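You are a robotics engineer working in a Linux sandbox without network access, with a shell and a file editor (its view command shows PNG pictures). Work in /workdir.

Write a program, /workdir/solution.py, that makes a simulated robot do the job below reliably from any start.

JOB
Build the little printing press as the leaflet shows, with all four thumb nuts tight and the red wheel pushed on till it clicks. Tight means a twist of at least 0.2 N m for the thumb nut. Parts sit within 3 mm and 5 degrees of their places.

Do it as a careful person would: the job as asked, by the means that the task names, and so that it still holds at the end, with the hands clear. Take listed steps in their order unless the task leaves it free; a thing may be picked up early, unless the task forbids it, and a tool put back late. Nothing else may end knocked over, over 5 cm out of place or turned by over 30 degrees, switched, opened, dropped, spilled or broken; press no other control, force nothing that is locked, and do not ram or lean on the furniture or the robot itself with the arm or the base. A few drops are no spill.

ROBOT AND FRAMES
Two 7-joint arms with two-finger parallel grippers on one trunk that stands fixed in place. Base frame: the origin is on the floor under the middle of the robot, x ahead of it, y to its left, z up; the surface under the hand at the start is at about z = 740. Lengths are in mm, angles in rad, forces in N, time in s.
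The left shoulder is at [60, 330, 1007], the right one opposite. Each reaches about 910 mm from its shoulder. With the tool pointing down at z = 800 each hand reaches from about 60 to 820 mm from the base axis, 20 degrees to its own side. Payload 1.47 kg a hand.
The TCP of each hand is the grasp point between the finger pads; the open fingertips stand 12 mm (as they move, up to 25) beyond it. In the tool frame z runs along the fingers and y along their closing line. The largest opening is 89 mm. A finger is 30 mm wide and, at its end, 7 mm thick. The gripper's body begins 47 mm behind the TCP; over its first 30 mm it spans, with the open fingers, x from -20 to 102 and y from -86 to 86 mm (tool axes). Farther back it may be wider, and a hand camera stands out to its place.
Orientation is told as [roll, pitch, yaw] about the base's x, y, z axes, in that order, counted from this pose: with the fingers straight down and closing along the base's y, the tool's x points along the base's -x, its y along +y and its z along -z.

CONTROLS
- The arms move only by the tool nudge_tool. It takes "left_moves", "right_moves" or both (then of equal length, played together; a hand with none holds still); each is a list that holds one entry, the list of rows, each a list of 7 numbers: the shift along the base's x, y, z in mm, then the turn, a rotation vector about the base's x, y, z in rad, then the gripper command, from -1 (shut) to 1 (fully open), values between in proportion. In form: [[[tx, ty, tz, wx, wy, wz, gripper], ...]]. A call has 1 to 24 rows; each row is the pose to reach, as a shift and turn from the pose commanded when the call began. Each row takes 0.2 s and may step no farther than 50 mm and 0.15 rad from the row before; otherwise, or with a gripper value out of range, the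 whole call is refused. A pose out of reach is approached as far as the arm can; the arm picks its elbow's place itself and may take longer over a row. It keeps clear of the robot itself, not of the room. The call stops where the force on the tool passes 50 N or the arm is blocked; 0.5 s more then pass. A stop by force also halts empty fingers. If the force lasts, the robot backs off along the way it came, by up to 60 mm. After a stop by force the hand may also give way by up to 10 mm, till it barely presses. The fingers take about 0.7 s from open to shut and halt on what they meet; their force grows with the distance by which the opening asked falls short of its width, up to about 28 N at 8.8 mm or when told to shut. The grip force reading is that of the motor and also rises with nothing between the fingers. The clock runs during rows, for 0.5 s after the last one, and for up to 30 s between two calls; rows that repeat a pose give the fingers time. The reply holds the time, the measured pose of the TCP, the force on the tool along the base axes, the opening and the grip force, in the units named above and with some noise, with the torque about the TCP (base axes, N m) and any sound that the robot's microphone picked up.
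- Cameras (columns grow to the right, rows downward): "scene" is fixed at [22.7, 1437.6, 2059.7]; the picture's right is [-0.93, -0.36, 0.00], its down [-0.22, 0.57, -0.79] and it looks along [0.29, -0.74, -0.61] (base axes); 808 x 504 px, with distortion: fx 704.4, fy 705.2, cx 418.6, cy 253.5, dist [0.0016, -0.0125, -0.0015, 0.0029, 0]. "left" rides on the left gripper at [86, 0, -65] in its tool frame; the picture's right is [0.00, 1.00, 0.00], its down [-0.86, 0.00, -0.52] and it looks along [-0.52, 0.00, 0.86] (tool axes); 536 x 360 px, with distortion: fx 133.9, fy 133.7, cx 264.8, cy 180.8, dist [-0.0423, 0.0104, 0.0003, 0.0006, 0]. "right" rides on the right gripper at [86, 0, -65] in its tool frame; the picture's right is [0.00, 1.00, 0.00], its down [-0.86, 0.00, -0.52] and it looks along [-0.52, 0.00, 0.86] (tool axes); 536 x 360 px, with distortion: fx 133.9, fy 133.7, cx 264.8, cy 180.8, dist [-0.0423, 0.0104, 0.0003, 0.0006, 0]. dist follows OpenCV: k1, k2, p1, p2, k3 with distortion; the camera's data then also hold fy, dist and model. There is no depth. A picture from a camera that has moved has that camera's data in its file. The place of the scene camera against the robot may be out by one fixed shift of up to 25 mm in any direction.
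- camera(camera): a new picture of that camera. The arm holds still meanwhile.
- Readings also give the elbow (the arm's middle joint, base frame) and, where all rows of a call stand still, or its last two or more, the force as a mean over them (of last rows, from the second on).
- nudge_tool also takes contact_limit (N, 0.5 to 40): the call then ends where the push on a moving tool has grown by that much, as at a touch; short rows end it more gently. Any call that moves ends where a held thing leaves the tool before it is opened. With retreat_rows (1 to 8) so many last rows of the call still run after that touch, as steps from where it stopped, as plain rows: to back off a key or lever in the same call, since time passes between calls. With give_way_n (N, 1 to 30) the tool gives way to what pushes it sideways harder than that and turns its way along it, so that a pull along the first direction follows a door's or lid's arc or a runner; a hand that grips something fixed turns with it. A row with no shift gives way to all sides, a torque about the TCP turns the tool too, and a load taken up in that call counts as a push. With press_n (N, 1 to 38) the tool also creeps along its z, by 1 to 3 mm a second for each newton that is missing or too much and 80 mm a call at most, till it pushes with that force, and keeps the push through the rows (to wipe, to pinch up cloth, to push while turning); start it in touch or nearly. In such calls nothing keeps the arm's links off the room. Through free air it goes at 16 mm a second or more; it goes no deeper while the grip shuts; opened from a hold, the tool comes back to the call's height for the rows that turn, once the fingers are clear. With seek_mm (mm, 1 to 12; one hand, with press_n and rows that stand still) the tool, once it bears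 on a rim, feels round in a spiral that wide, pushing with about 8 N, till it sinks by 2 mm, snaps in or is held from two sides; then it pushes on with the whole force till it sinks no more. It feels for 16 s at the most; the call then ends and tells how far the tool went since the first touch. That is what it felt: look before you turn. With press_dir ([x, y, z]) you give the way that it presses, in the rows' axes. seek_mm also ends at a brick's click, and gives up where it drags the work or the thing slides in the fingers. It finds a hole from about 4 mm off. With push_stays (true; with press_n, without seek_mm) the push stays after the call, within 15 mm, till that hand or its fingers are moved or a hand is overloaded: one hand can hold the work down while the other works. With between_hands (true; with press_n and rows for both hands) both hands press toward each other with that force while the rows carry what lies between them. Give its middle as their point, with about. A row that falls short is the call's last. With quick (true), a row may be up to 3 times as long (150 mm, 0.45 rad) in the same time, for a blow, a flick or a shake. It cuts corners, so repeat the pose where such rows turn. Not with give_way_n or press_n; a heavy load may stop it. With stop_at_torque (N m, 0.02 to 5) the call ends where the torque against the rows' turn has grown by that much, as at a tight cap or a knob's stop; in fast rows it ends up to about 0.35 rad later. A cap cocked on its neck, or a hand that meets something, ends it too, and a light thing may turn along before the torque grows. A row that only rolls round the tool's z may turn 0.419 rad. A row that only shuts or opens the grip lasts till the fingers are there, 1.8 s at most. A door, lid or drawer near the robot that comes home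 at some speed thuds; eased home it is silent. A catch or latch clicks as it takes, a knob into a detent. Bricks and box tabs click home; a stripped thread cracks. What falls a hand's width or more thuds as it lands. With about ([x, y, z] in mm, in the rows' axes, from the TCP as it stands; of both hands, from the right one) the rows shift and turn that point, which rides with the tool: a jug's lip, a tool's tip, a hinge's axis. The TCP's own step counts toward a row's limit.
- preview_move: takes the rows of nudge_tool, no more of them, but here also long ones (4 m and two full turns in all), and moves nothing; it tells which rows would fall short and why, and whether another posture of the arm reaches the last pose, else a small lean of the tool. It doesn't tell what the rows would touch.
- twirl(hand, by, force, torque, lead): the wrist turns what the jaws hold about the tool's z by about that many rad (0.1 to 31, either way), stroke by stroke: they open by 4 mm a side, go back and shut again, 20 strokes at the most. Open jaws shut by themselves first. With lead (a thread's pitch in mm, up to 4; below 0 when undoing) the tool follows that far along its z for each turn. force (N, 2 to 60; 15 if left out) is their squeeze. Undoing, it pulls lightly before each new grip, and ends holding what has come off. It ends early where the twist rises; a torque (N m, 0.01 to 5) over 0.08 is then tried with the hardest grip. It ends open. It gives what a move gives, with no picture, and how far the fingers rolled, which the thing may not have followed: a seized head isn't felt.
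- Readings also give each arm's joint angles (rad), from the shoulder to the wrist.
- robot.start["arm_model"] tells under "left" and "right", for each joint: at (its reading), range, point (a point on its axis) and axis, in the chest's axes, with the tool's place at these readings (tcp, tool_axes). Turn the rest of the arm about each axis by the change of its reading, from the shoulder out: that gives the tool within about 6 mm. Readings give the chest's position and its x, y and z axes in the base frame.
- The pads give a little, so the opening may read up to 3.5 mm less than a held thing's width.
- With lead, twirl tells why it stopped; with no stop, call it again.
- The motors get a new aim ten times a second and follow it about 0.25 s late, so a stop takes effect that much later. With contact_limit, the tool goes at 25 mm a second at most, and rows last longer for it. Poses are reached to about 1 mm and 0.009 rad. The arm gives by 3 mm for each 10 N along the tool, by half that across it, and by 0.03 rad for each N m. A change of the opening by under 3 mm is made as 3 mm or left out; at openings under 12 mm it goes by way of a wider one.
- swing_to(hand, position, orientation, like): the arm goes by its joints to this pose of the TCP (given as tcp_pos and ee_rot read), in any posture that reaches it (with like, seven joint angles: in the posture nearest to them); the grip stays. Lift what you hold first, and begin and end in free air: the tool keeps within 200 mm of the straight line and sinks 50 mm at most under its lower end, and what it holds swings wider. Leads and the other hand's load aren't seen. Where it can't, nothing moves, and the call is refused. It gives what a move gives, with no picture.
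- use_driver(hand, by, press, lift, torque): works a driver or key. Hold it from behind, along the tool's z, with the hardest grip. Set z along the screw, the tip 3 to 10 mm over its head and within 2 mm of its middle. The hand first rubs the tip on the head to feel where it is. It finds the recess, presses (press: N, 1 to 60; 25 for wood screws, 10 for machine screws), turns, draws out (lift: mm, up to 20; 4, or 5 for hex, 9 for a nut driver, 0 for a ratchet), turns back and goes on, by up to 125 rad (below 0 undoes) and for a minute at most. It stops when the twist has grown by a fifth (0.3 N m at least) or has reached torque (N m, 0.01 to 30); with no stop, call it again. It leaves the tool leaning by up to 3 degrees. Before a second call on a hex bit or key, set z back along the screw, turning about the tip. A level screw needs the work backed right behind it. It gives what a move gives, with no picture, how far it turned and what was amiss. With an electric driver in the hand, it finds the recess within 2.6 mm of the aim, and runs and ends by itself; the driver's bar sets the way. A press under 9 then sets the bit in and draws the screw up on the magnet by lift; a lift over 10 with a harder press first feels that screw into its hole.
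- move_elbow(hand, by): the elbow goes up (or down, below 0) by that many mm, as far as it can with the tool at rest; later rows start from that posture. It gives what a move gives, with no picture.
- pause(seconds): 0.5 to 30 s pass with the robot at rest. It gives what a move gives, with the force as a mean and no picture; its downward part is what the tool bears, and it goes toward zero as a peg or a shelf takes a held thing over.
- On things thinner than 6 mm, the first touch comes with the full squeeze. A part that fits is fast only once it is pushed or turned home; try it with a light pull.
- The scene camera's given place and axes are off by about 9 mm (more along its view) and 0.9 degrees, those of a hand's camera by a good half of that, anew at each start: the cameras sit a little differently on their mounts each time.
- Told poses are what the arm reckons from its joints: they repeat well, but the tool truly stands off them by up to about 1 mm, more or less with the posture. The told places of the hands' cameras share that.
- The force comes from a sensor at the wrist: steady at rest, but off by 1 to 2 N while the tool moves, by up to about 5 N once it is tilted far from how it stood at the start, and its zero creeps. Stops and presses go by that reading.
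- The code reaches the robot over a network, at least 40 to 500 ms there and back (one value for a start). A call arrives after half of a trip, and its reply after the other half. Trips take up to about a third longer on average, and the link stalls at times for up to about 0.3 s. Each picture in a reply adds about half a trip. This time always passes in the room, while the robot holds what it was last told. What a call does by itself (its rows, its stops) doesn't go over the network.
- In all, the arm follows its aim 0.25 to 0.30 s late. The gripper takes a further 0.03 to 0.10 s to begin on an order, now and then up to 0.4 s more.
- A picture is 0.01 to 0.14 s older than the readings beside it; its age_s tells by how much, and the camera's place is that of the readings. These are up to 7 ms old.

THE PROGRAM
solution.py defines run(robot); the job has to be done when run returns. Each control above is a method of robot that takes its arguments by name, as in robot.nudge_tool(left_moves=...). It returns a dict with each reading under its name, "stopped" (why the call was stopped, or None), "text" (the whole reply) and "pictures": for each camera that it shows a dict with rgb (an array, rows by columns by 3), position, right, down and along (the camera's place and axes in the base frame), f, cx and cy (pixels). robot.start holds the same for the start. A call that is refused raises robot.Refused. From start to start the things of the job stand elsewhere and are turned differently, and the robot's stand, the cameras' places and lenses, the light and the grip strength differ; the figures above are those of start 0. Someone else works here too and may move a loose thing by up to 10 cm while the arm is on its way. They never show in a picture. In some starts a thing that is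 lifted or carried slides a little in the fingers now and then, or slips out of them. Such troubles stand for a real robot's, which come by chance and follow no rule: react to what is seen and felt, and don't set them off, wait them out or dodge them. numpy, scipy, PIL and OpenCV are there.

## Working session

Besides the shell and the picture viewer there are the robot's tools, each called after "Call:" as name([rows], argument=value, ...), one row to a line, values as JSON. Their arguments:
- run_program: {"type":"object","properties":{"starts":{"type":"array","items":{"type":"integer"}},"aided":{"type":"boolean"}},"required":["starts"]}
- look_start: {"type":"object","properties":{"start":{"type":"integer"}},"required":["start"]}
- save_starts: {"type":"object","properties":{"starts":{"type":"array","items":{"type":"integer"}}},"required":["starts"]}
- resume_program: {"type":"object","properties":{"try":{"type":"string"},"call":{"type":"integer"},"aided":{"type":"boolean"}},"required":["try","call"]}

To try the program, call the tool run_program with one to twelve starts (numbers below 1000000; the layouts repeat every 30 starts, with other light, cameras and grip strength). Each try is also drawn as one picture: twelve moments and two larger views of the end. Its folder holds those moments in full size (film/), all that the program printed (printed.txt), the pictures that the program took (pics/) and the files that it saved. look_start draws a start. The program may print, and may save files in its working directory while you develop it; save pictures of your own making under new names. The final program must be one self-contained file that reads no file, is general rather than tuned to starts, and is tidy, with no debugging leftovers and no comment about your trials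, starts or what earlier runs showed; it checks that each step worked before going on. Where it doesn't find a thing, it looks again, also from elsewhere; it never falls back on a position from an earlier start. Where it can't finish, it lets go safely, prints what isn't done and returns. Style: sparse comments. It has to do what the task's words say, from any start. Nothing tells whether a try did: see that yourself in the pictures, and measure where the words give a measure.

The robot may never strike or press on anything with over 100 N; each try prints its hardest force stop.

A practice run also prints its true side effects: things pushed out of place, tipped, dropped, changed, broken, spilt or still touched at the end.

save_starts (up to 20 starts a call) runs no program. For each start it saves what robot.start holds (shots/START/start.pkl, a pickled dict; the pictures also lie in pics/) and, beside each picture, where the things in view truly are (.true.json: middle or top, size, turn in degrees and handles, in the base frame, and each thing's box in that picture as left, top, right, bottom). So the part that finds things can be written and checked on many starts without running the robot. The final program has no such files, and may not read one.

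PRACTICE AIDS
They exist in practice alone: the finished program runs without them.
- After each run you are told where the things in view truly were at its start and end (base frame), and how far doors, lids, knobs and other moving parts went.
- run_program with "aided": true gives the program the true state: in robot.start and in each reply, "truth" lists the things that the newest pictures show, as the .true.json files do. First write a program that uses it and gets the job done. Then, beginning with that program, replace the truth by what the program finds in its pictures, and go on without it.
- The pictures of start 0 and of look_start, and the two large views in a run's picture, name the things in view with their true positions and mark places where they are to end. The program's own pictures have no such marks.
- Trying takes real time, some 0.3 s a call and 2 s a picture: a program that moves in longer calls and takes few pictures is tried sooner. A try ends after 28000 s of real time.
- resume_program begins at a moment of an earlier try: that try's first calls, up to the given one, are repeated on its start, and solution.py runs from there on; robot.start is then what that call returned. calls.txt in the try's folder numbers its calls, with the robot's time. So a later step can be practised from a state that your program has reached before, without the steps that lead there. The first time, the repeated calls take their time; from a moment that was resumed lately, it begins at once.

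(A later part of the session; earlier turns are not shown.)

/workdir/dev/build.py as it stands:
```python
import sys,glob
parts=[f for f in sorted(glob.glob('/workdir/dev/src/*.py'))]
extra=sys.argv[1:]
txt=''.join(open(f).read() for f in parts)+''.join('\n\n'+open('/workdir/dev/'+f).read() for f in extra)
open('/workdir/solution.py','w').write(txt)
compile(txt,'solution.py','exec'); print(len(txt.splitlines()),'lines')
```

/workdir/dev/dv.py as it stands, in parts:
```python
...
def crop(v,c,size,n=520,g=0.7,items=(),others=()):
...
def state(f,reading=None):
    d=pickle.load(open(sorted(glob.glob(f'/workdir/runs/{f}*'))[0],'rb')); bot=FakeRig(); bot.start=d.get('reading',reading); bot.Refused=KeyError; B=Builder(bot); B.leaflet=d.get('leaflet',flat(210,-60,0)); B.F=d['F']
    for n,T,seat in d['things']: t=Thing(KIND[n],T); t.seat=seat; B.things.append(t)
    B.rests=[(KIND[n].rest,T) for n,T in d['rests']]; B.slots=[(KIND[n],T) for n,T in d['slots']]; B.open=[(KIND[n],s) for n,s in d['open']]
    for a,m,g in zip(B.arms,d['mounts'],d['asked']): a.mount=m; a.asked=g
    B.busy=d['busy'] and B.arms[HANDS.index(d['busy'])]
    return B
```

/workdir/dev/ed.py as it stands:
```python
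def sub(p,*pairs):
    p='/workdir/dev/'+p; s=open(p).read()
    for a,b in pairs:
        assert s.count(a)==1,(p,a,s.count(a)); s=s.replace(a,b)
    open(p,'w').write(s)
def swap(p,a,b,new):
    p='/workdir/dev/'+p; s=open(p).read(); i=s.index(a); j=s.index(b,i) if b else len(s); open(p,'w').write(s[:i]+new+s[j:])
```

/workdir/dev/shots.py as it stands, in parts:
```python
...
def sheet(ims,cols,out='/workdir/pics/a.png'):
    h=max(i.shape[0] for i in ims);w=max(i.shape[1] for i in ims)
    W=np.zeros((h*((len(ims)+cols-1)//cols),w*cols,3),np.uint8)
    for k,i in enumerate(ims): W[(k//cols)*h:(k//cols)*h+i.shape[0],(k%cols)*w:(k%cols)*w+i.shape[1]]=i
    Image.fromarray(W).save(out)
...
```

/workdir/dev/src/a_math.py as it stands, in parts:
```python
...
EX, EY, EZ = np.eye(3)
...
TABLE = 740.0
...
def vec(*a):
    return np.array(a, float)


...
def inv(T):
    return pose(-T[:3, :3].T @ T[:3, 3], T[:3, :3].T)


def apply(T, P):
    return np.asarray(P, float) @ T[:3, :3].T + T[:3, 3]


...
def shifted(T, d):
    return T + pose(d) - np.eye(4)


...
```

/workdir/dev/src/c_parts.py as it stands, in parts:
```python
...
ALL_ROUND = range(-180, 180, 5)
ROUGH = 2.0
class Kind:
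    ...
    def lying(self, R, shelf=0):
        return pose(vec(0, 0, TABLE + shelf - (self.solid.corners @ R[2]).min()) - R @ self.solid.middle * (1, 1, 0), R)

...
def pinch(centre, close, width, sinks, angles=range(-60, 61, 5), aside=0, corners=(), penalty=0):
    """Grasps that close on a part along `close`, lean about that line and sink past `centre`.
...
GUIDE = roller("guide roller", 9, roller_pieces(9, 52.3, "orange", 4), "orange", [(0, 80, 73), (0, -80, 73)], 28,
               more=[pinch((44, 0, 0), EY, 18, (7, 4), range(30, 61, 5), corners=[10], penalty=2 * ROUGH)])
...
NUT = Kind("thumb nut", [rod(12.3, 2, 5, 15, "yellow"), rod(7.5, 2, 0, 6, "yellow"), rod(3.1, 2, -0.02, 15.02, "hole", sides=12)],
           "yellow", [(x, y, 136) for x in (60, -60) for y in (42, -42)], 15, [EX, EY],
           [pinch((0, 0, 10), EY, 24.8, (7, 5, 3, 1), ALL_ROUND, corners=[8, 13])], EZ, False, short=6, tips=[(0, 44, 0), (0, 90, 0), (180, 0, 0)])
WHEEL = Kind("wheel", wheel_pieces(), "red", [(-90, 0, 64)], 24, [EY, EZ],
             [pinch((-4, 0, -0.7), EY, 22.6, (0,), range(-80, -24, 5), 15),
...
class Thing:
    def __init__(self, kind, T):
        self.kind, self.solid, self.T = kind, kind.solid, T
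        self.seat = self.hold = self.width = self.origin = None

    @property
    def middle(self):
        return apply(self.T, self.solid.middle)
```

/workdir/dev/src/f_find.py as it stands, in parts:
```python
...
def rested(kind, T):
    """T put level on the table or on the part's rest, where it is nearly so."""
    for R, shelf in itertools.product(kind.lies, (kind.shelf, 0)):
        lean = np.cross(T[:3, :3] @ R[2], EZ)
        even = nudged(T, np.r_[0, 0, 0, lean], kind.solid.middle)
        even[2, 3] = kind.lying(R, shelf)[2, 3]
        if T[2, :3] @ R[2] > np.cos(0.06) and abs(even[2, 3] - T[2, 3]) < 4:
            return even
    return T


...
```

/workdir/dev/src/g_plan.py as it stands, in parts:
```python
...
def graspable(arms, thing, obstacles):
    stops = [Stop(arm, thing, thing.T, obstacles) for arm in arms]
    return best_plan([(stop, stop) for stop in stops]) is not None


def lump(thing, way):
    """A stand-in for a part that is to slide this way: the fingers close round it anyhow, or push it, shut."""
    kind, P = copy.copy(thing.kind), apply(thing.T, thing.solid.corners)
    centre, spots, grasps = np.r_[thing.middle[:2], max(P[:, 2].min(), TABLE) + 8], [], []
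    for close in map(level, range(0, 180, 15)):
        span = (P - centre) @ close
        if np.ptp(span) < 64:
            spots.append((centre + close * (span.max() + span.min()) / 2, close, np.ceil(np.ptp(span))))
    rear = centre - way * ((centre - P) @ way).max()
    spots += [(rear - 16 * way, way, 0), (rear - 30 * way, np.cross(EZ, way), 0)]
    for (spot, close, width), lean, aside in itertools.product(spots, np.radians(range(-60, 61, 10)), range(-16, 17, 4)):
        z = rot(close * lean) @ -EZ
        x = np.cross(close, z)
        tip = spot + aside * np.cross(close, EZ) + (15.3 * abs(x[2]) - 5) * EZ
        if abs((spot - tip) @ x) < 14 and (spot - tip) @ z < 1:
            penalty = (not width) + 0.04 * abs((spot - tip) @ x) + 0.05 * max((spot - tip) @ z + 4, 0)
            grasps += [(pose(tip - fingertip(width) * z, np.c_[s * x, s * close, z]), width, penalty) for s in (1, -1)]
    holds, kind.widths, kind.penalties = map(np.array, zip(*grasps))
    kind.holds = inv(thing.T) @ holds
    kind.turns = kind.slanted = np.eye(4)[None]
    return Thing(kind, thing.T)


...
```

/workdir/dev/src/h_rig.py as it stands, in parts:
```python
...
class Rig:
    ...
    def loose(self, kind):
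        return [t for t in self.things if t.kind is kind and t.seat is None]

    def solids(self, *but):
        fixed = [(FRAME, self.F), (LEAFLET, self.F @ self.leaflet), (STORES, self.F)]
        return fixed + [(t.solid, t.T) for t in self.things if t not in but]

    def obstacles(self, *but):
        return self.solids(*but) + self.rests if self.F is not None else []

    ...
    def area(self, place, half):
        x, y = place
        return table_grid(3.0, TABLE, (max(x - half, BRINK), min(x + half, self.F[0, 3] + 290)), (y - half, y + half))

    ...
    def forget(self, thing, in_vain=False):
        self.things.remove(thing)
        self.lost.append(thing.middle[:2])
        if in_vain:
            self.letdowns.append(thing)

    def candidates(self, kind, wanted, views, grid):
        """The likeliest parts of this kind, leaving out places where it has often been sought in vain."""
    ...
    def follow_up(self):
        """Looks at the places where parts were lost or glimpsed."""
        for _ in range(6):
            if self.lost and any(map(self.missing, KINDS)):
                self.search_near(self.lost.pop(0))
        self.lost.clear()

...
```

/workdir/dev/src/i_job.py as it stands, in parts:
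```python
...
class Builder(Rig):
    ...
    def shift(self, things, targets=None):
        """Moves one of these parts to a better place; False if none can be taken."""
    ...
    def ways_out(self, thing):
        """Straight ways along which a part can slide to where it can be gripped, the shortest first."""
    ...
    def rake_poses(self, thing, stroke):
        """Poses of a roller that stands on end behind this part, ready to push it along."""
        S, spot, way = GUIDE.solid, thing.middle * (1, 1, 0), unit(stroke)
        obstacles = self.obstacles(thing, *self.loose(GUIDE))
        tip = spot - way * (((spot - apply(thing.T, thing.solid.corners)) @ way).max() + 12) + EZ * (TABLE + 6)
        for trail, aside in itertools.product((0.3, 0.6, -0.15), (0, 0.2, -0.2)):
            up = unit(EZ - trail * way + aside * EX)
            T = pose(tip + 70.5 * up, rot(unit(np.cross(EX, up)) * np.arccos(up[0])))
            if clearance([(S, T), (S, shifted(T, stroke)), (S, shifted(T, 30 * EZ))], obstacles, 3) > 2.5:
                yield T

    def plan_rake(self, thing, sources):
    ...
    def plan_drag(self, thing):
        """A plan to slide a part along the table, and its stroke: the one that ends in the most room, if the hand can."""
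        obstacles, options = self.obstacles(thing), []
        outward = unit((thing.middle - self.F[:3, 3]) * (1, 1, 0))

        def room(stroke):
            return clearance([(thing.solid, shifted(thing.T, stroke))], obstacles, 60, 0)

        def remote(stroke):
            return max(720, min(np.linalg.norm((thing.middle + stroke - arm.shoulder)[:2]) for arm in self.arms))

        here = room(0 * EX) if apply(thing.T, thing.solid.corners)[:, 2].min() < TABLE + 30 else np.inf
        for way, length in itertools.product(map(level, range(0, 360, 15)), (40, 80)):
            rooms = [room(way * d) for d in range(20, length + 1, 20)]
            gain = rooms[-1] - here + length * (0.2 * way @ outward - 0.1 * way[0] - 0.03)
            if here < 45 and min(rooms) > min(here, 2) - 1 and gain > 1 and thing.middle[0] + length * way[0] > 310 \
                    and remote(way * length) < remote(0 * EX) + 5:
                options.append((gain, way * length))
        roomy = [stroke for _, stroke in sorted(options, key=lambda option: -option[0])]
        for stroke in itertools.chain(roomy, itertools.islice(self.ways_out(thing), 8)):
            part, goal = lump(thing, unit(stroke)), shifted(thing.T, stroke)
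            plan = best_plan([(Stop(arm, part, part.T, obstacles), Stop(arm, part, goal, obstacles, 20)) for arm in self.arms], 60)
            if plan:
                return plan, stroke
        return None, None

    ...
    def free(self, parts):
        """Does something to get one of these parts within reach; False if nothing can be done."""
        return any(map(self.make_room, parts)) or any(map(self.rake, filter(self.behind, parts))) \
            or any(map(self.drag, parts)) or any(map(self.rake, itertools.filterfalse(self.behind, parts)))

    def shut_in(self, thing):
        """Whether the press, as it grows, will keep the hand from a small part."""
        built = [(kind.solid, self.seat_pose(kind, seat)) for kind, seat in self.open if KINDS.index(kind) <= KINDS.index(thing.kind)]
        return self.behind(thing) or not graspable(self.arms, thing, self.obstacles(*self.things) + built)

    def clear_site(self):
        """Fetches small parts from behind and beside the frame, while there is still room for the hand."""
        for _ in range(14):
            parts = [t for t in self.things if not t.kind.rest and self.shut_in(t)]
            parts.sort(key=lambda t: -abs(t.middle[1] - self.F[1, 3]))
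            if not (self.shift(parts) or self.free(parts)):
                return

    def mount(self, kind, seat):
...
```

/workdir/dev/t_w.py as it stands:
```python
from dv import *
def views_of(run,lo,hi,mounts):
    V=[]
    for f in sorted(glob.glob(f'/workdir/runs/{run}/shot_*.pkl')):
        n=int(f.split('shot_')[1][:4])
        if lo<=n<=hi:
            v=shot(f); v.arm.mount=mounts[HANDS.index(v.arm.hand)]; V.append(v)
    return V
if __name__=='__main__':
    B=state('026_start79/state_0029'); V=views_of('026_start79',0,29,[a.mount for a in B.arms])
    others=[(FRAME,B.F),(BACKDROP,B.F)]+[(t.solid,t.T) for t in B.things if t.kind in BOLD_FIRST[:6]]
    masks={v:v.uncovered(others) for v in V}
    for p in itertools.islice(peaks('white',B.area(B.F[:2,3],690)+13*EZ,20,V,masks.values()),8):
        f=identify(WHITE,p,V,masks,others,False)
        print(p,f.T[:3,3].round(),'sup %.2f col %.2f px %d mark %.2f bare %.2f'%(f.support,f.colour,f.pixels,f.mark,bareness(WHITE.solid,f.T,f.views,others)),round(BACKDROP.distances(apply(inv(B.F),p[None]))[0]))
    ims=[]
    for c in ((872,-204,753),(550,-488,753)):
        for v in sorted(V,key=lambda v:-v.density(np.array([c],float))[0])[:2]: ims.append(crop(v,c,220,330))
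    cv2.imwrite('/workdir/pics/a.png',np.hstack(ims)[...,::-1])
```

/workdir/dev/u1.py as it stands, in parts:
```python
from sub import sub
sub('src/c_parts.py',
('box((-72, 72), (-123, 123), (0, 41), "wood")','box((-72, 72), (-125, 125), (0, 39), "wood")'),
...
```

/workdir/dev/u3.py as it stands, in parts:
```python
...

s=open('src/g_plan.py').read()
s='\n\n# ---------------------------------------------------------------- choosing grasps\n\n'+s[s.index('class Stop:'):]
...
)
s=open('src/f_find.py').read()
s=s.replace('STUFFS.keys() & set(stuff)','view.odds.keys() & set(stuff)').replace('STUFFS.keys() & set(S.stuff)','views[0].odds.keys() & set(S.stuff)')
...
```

```bash
cd /workdir/dev; export OMP_NUM_THREADS=1 OPENBLAS_NUM_THREADS=1; cat > t_x.py <<'E'
from t_w import *
B=state('040_start1111/state_0138'); M=[a.mount for a in B.arms]
V=views_of('040_start1111',77,83,M)
n=min(B.loose(NUT),key=lambda t:-t.middle[2]); print(n.T, apply(inv(B.F),n.middle))
T=shifted(NUT.lying(NUT.lies[3],39),n.middle*(1,1,0))
sheet([crop(v,n.middle,90,400,0.6,[(NUT.solid,n.T)],B.solids(n)) for v in V],3,'/workdir/pics/a.png')
for T in (n.T,T):
    th=Thing(NUT,T); print(graspable(B.arms,th,B.obstacles(n)), [w.round() for w in itertools.islice(B.ways_out(th) if 0 else [],3)])
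B.things.remove(n)
for k,R in enumerate(NUT.lies):
  print('lie',k)
  for x in (-40,-28,-14,0,14,28,40):
    row=''
    for y in (0,24,45,70,100):
        th=Thing(NUT,shifted(NUT.lying(R,39),apply(B.F,(x,y,0))*(1,1,0)))
        if graspable(B.arms,th,B.obstacles()): row+='G'
        else:
            B.things.append(th); row+='d' if B.plan_drag(th)[0] else '.'; B.things.remove(th)
    print(x,row,flush=True)
E
timeout 560 python t_x.py
```

```text
[[  -0.05   -1.      0.06  621.96]
 [  -1.      0.05    0.04 -125.43]
 [  -0.05   -0.06   -1.    792.14]
 [   0.      0.      0.      1.  ]] [-28.38  24.34  44.66]
False []
False []
lie 0
-40 .dddG
-28 GGGGG
-14 GGGGG
0 GGGGG
14 GGGGG
28 GGGGG
40 ddddG
lie 1
-40 GGGGG
-28 GGGGG
-14 GGGGG
0 GGGGG
14 GGGGG
28 GGGGG
40 ddddd
lie 2
-40 .dddd
-28 GGGGG
-14 GGGGG
0 GGGGG
14 GGGGG
28 GGGGG
```

View /workdir/pics/a.png

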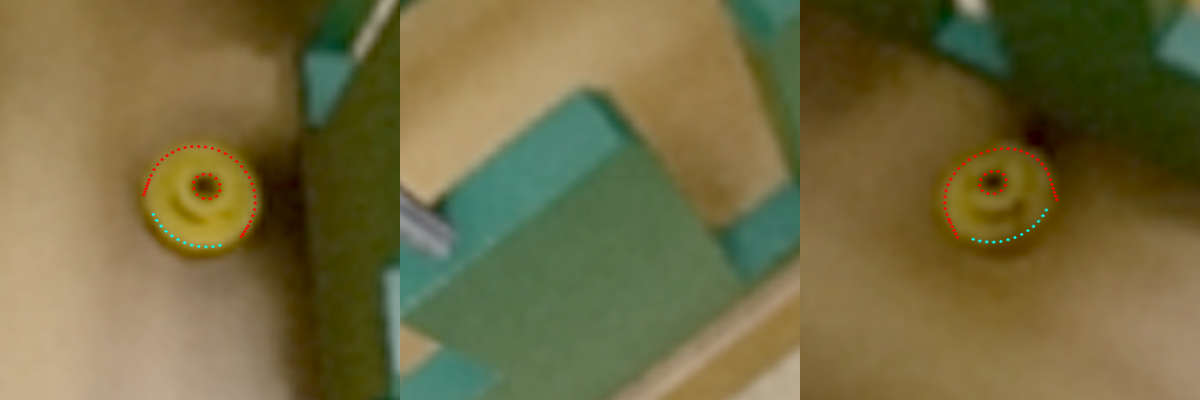

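```bash
cd /workdir/dev; export OMP_NUM_THREADS=1 OPENBLAS_NUM_THREADS=1; cat > e1.py <<'E'
from ed import sub
sub('src/f_find.py',('''    """T put level on the table or on the part's rest, where it is nearly so."""
    for R, shelf in itertools.product(kind.lies, (kind.shelf, 0)):''','''    """T put level on the part's rest, the table, the frame's base or the bed, where it is nearly so."""
    for R, shelf in itertools.product(kind.lies, (kind.shelf, 0, 39, 88)):'''),
("T[2, :3] @ R[2] > np.cos(0.06) and","T[2, :3] @ R[2] > np.cos(max(0.06, 2 / kind.solid.radius)) and"))
sub('src/c_parts.py',("""           [pinch((0, 0, 10), EY, 24.8, (7, 5, 3, 1), ALL_ROUND, corners=[8, 13])], EZ, False, short=6, tips=[(0, 44, 0), (0, 90, 0), (180, 0, 0)])
""","""           [pinch((0, 0, 10), EY, 24.8, (7, 5, 3, 1), ALL_ROUND, corners=[8, 13]),
            pinch((0, 0, 10), EY, 24.8, (0, -1.5), ALL_ROUND, corners=[4], penalty=ROUGH)],
           EZ, False, short=6, tips=[(0, 44, 0), (0, 90, 0), (180, 0, 0)])
"""))
sub('src/c_parts.py',("""    @property
    def middle(self):
        return apply(self.T, self.solid.middle)
""","""    @property
    def middle(self):
        return apply(self.T, self.solid.middle)

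    @property
    def floor(self):
        return max(apply(self.T, self.solid.corners)[:, 2].min(), TABLE)
"""))
sub('src/g_plan.py',("np.r_[thing.middle[:2], max(P[:, 2].min(), TABLE) + 8]","np.r_[thing.middle[:2], thing.floor + 8]"))
sub('src/i_job.py',("+ 12) + EZ * (TABLE + 6)","+ 12) + EZ * (thing.floor + 6)"),
("here = room(0 * EX) if apply(thing.T, thing.solid.corners)[:, 2].min() < TABLE + 30 else np.inf","here = room(0 * EX) if thing.floor < TABLE + 30 else np.inf"),
("""        for _ in range(14):
            parts = [t for t in self.things if not t.kind.rest and self.shut_in(t)]
            parts.sort(key=lambda t: -abs(t.middle[1] - self.F[1, 3]))
            if not (self.shift(parts) or self.free(parts)):
                return
""","""        looks = 2
        for _ in range(16):
            parts = [t for t in self.things if not t.kind.rest and self.shut_in(t)]
            parts.sort(key=lambda t: -abs(t.middle[1] - self.F[1, 3]))
            if self.shift(parts) or self.free(parts):
                continue
            if not (parts and looks):
                return
            looks -= 1
            for thing in parts:
                self.forget(thing)
            self.follow_up()
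"""))
E
python e1.py; cat > t_x.py <<'E'
from t_w import *
B=state('040_start1111/state_0138'); M=[a.mount for a in B.arms]
V=views_of('040_start1111',77,83,M)
n=min(B.loose(NUT),key=lambda t:-t.middle[2]); B.things.remove(n)
half=int(sys.argv[1])
if half:
  for t in B.candidates(NUT,1,V,B.area(vec(652,-136),300)): print(t.T,graspable(B.arms,t,B.obstacles()))
for k,R in list(enumerate(NUT.lies))[half::2]:
  print('lie',k)
  for x in (-41,-34,-28,0,28,34,41):
    row=''; t0=time.time()
    for y in (0,24,70):
        th=Thing(NUT,shifted(NUT.lying(R,39),apply(B.F,(x,y,0))*(1,1,0)))
        if graspable(B.arms,th,B.obstacles()): row+='G '
        elif k in (0,3):
            B.things.append(th); row+='d' if B.plan_drag(th)[0] else '.'
            sources=B.sources(B.loose(GUIDE))
            for s in sources: s.cost[GUIDE.penalties[s.grasps]<ROUGH]=np.inf
            if row[-1]=='.' or y==24: row+='r' if B.plan_rake(th,sources)[0] else '.'
            else: row+=' '
            B.things.remove(th)
        else: row+='? '
    print(x,row,round(time.time()-t0),flush=True)
E
(timeout 560 python t_x.py 0 > o0.txt 2>&1 &  timeout 560 python t_x.py 1 > o1.txt 2>&1; wait); cat o0.txt o1.txt
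```

```text
lie 0
-41 ...rd  429
-34 G G G  8
-28 G G G  8
0 G G G  8
28 G G G  7
34 G G G  7
[[  -0.05   -1.      0.    622.73]
 [  -1.      0.05    0.   -124.43]
 [  -0.     -0.     -1.    793.97]
 [   0.      0.      0.      1.  ]] True
lie 1
-41 G G G  4
-34 G G G  4
-28 G G G  4
0 G G G  3
28 G G G  3
34 G G G  3
41 ? ? ?  2
lie 3
-41 ...rd  452
-34 G G G  8
-28 G G G  8
0 G G G  8
28 G G G  7
34 G G G  7
```

```bash
cd /workdir/runs/040_start1119; awk '$1>=548 && $1<=690' log.txt | cut -c1-170 | head -80; cd ../040_start1116; grep -A3 "tighten" log.txt | cut -c1-260 | head -30
```

```text
 550   1668   tight -0.01 -0.01 -0.00 s0.01 -0.02 s0.00 0.01 s-0.01 -0.01 s-0.02 -0.01 s-0.01 -0.01 s-0.02 -0.00 s0.02 0.01 s0.01 0.01 s-0.01 0.01 s0.02 -0.02 s-0.02 -0.0
 550   1668 mount wheel 0
 550   1668   take <left wheel@[803.  58. 797.] w11.2 gap35 d8 [-20. -15. 125.]->[-1.  0. 90.]>
 553   1674     examine 0.43 [-0.  -0.2  0.1  0.  -0.   0.3] 
 554   1680     creep [-0.3  0.1  0. ] [0.  0.2 0.1] 
 556   1684     held gap 12.0 
 556   1684   set_in <left wheel@[803.  58. 797.] w11.2 gap35 d8 [-20. -15. 126.]->[-1.  0. 90.]> 0
 560   1694     load 0.61 [-2.4  1.1  6.6 -0.4 -0.9  0.1] 
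 560   1694     frame [-0.1  0.1  0.2]
 563   1700     creep [-9.6 -0.3 -0.8] [-0.7 -0.1  0. ] STOP
 566   1712     creep [-8.1  0.1  1.2] [0.9 0.6 0. ] STOP
 569   1724     creep [-8.7  0.9  0.9] [2.  0.5 0.4] STOP
 572   1736     creep [-8.3 -0.3  1.3] [1.5 0.2 0.6] STOP
 575   1748     creep [-8.   0.6  0.6] [2.1 0.8 0.4] STOP
 578   1751     load 0.51 [-0.3  0.3  0.  -0.1 -0.1  0. ] 
 578   1751     frame [-0.2  0.1  0.2]
 581   1757     creep [-8.6  0.7 -0.1] [-0.1 -0.1 -0.1] STOP
 584   1769     creep [-7.5  0.2  1.3] [1.8 0.4 0.1] STOP
 587   1781     creep [-8.5  0.2  0.7] [1.7 0.5 0.4] STOP
 590   1793     creep [-8.5  0.5  1.3] [0.9 0.4 0.9] STOP
 593   1806     creep [-8.3 -0.3  0.9] [1.6 0.1 1.2] STOP
 596   1808     load 0.49 [ 0.2  0.3  0.5 -0.1  0.1  0.1] 
 596   1808     frame [-0.3  0.1 -0. ]
 599   1814     creep [-8.7 -0.1 -0.5] [-0.7  0.1 -0.1] STOP
 602   1827     creep [-8.4  0.5  0. ] [0.8 0.  0.2] STOP
 605   1839     creep [-7.9  0.2  0.5] [1.1 1.  0.9] STOP
 608   1851     creep [-2.3 -0.8  1.6] [-1.5  1.1  2. ] 
 611   1864     creep [-2.1  0.1  0.4] [-0.5  0.3 -0.9] 
 614   1876     creep [-0.8 -0.7  0.9] [-0.1  0.5 -0.1] 
 617   1881 frame [-0.2  0.2  0.2]
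 617   1881 gauge [ 1.5 -0.1 -0. ] 0.06 -2.5 
 621   1888 frame [-0.1 -0.1  0.1]
 621   1888 gauge [-1.3 -0.1 -0.2] 0.05 -2.6 
 621   1888 forget wheel@[556.   0. 804.]
 621   1888 !! Trouble the wheel is not in its seat
 621   1888 search_near [556.   0.]
 627   1901   near [556.   0.] ['wheel@[466.   4. 750.] lie90 '] missing []
 627   1901 mount wheel 0
 627   1901   shift
 627   1901     take <right wheel@[466.   4. 750.] w22.6 gap47 d0 [ 45.   4. -85.]->[-45.   0. -90.]>
 631   1916       examine 0.33 [-0.8 -0.9  0.3 -0.1  0.  -0.1] 
 632   1923       creep [0.4 0.3 0. ] [0.1 0.  0.2] 
 634   1927       held gap 23.6 
 634   1927     set_down right 0.0
 638   1934       load 0.48 [ 0.3 -0.7  1.   0.   0.4  0. ] 
 640   1939       creep [0.7 0.  4.3] [-0.3  0.1  1.3] STOP
 642   1944   take <left wheel@[431.   0. 792.] w22.6 gap47 d0 [25. -0. 90.]->[  0. -25.   0.]>
 644   1949     swing right
 648   1957     examine 0.41 [-1.   1.8  0.2  0.1 -0.  -0.4] 
 649   1963     creep [-0.  -0.   0.3] [ 0.2 -0.2  0.3] 
 651   1967     held gap 23.2 
 651   1967   set_in <left wheel@[430.   2. 792.] w22.6 gap47 d0 [25. -0. 90.]->[  0. -25.   0.]> 0
 654   1974     load 0.55 [-0.5 -0.8 -0.2  0.1 -0.1  0.1] 
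 654   1974     frame [-0.   0.1  0. ]
 657   1980     creep [-0.4 -0.1 -0. ] [-0.2 -0.4  1.1] 
 660   1985 frame [0.1 0.3 0.2]
 660   1985 gauge [ 2.8  0.2 -0.5] 0.53 2.6 
 660   1985 push_home wheel@[557.   0. 804.]
 660   1985   push left [  0. -45.   0.]
 663   1993   creep [-3.7 -0.   0.5] [-0.8 -0.4 -0.3] STOP
 683   2023   .. nudge_tool stop= None heard= snap  [('left', array([536.,  -3., 802.]), array([-32.,   5.,   9.]))]
 685   2031   pushed
 685   2031 centre_bed
 687   2035   frame [-0.1  0.   0. ]
 687   2035   gauge [-0.1 -0.3 -0.1] 0.64 2.5 
 687   2035   bed [  0.   -0.3   0.    0.1  -0.  180. ] 
 688   2040 end; cpu 67 MB 270
 314    776 tighten thumb nut@[ 712. -258.  889.]
 314    776   stroke right 19 [   0.   -0. -104.]
 316    785   creep [ 0.2  0.4 -0. ] [ 0.3 -0.2 -0.1] 
 352    953   tight 0.01 0.03 0.02 s0.04 0.00 s0.03 0.02 s0.04 0.02 s0.04 0.03 s0.04 0.03 s0.05 0.00 s0.03 0.02 s0.04 0.02 s0.03 0.02 s0.03 0.03 s0.04 -0.01 s0.05 0.03 s0.03 0.00 s0.03 0.04 s0.14 0.05 S-0.08 0.24 0.34 0.01 0.02
--
 368    991 tighten thumb nut@[ 712. -343.  889.]
 368    991   stroke right 19 [   0.   -0. -112.]
 370   1000   creep [ 0.3  0.1 -0.4] [ 0.1  0.  -0.3] 
 407   1173   tight 0.02 0.02 0.02 s0.04 0.00 s0.05 0.00 s-0.02 0.01 s0.03 0.02 s-0.01 0.03 s0.03 0.00 s0.03 0.01 s0.04 0.03 s0.03 0.02 s0.04 0.03 s0.04 0.00 s0.03 0.03 s0.03 0.03 s0.03 0.04 S0.06 0.02 S0.09 0.31 0.26 0.38 0.01 0.00
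--
 423   1214 tighten thumb nut@[ 592. -258.  890.]
 423   1214   stroke right 19 [   0.   -0. -104.]
 425   1223   creep [0.2 0.2 0.1] [-0.3 -0.3 -0.1] 
 463   1390   tight 0.01 0.01 0.01 s0.04 0.01 s0.03 -0.00 s0.03 0.04 s0.03 0.01 s0.02 0.01 s0.05 0.02 s0.03 0.02 s0.03 0.03 s0.04 0.02 s0.03 -0.01 s0.03 0.02 s0.02 0.01 s0.03 0.03 s0.02 0.01 S-0.15 0.06 0.14 -0.03 S-0.22 0.25 0.38 0.01 -0.00
--
 480   1432 tighten thumb nut@[ 591. -342.  890.]
 480   1432   stroke right 19 [   0.   -0. -112.]
 482   1438   swing left
 485   1445   creep [-0.1 -0.5 -0.1] [0.1 0.  0.1] 
```

```bash
cd /workdir/dev; python build.py xlog.py
```

```text
2179 lines
```

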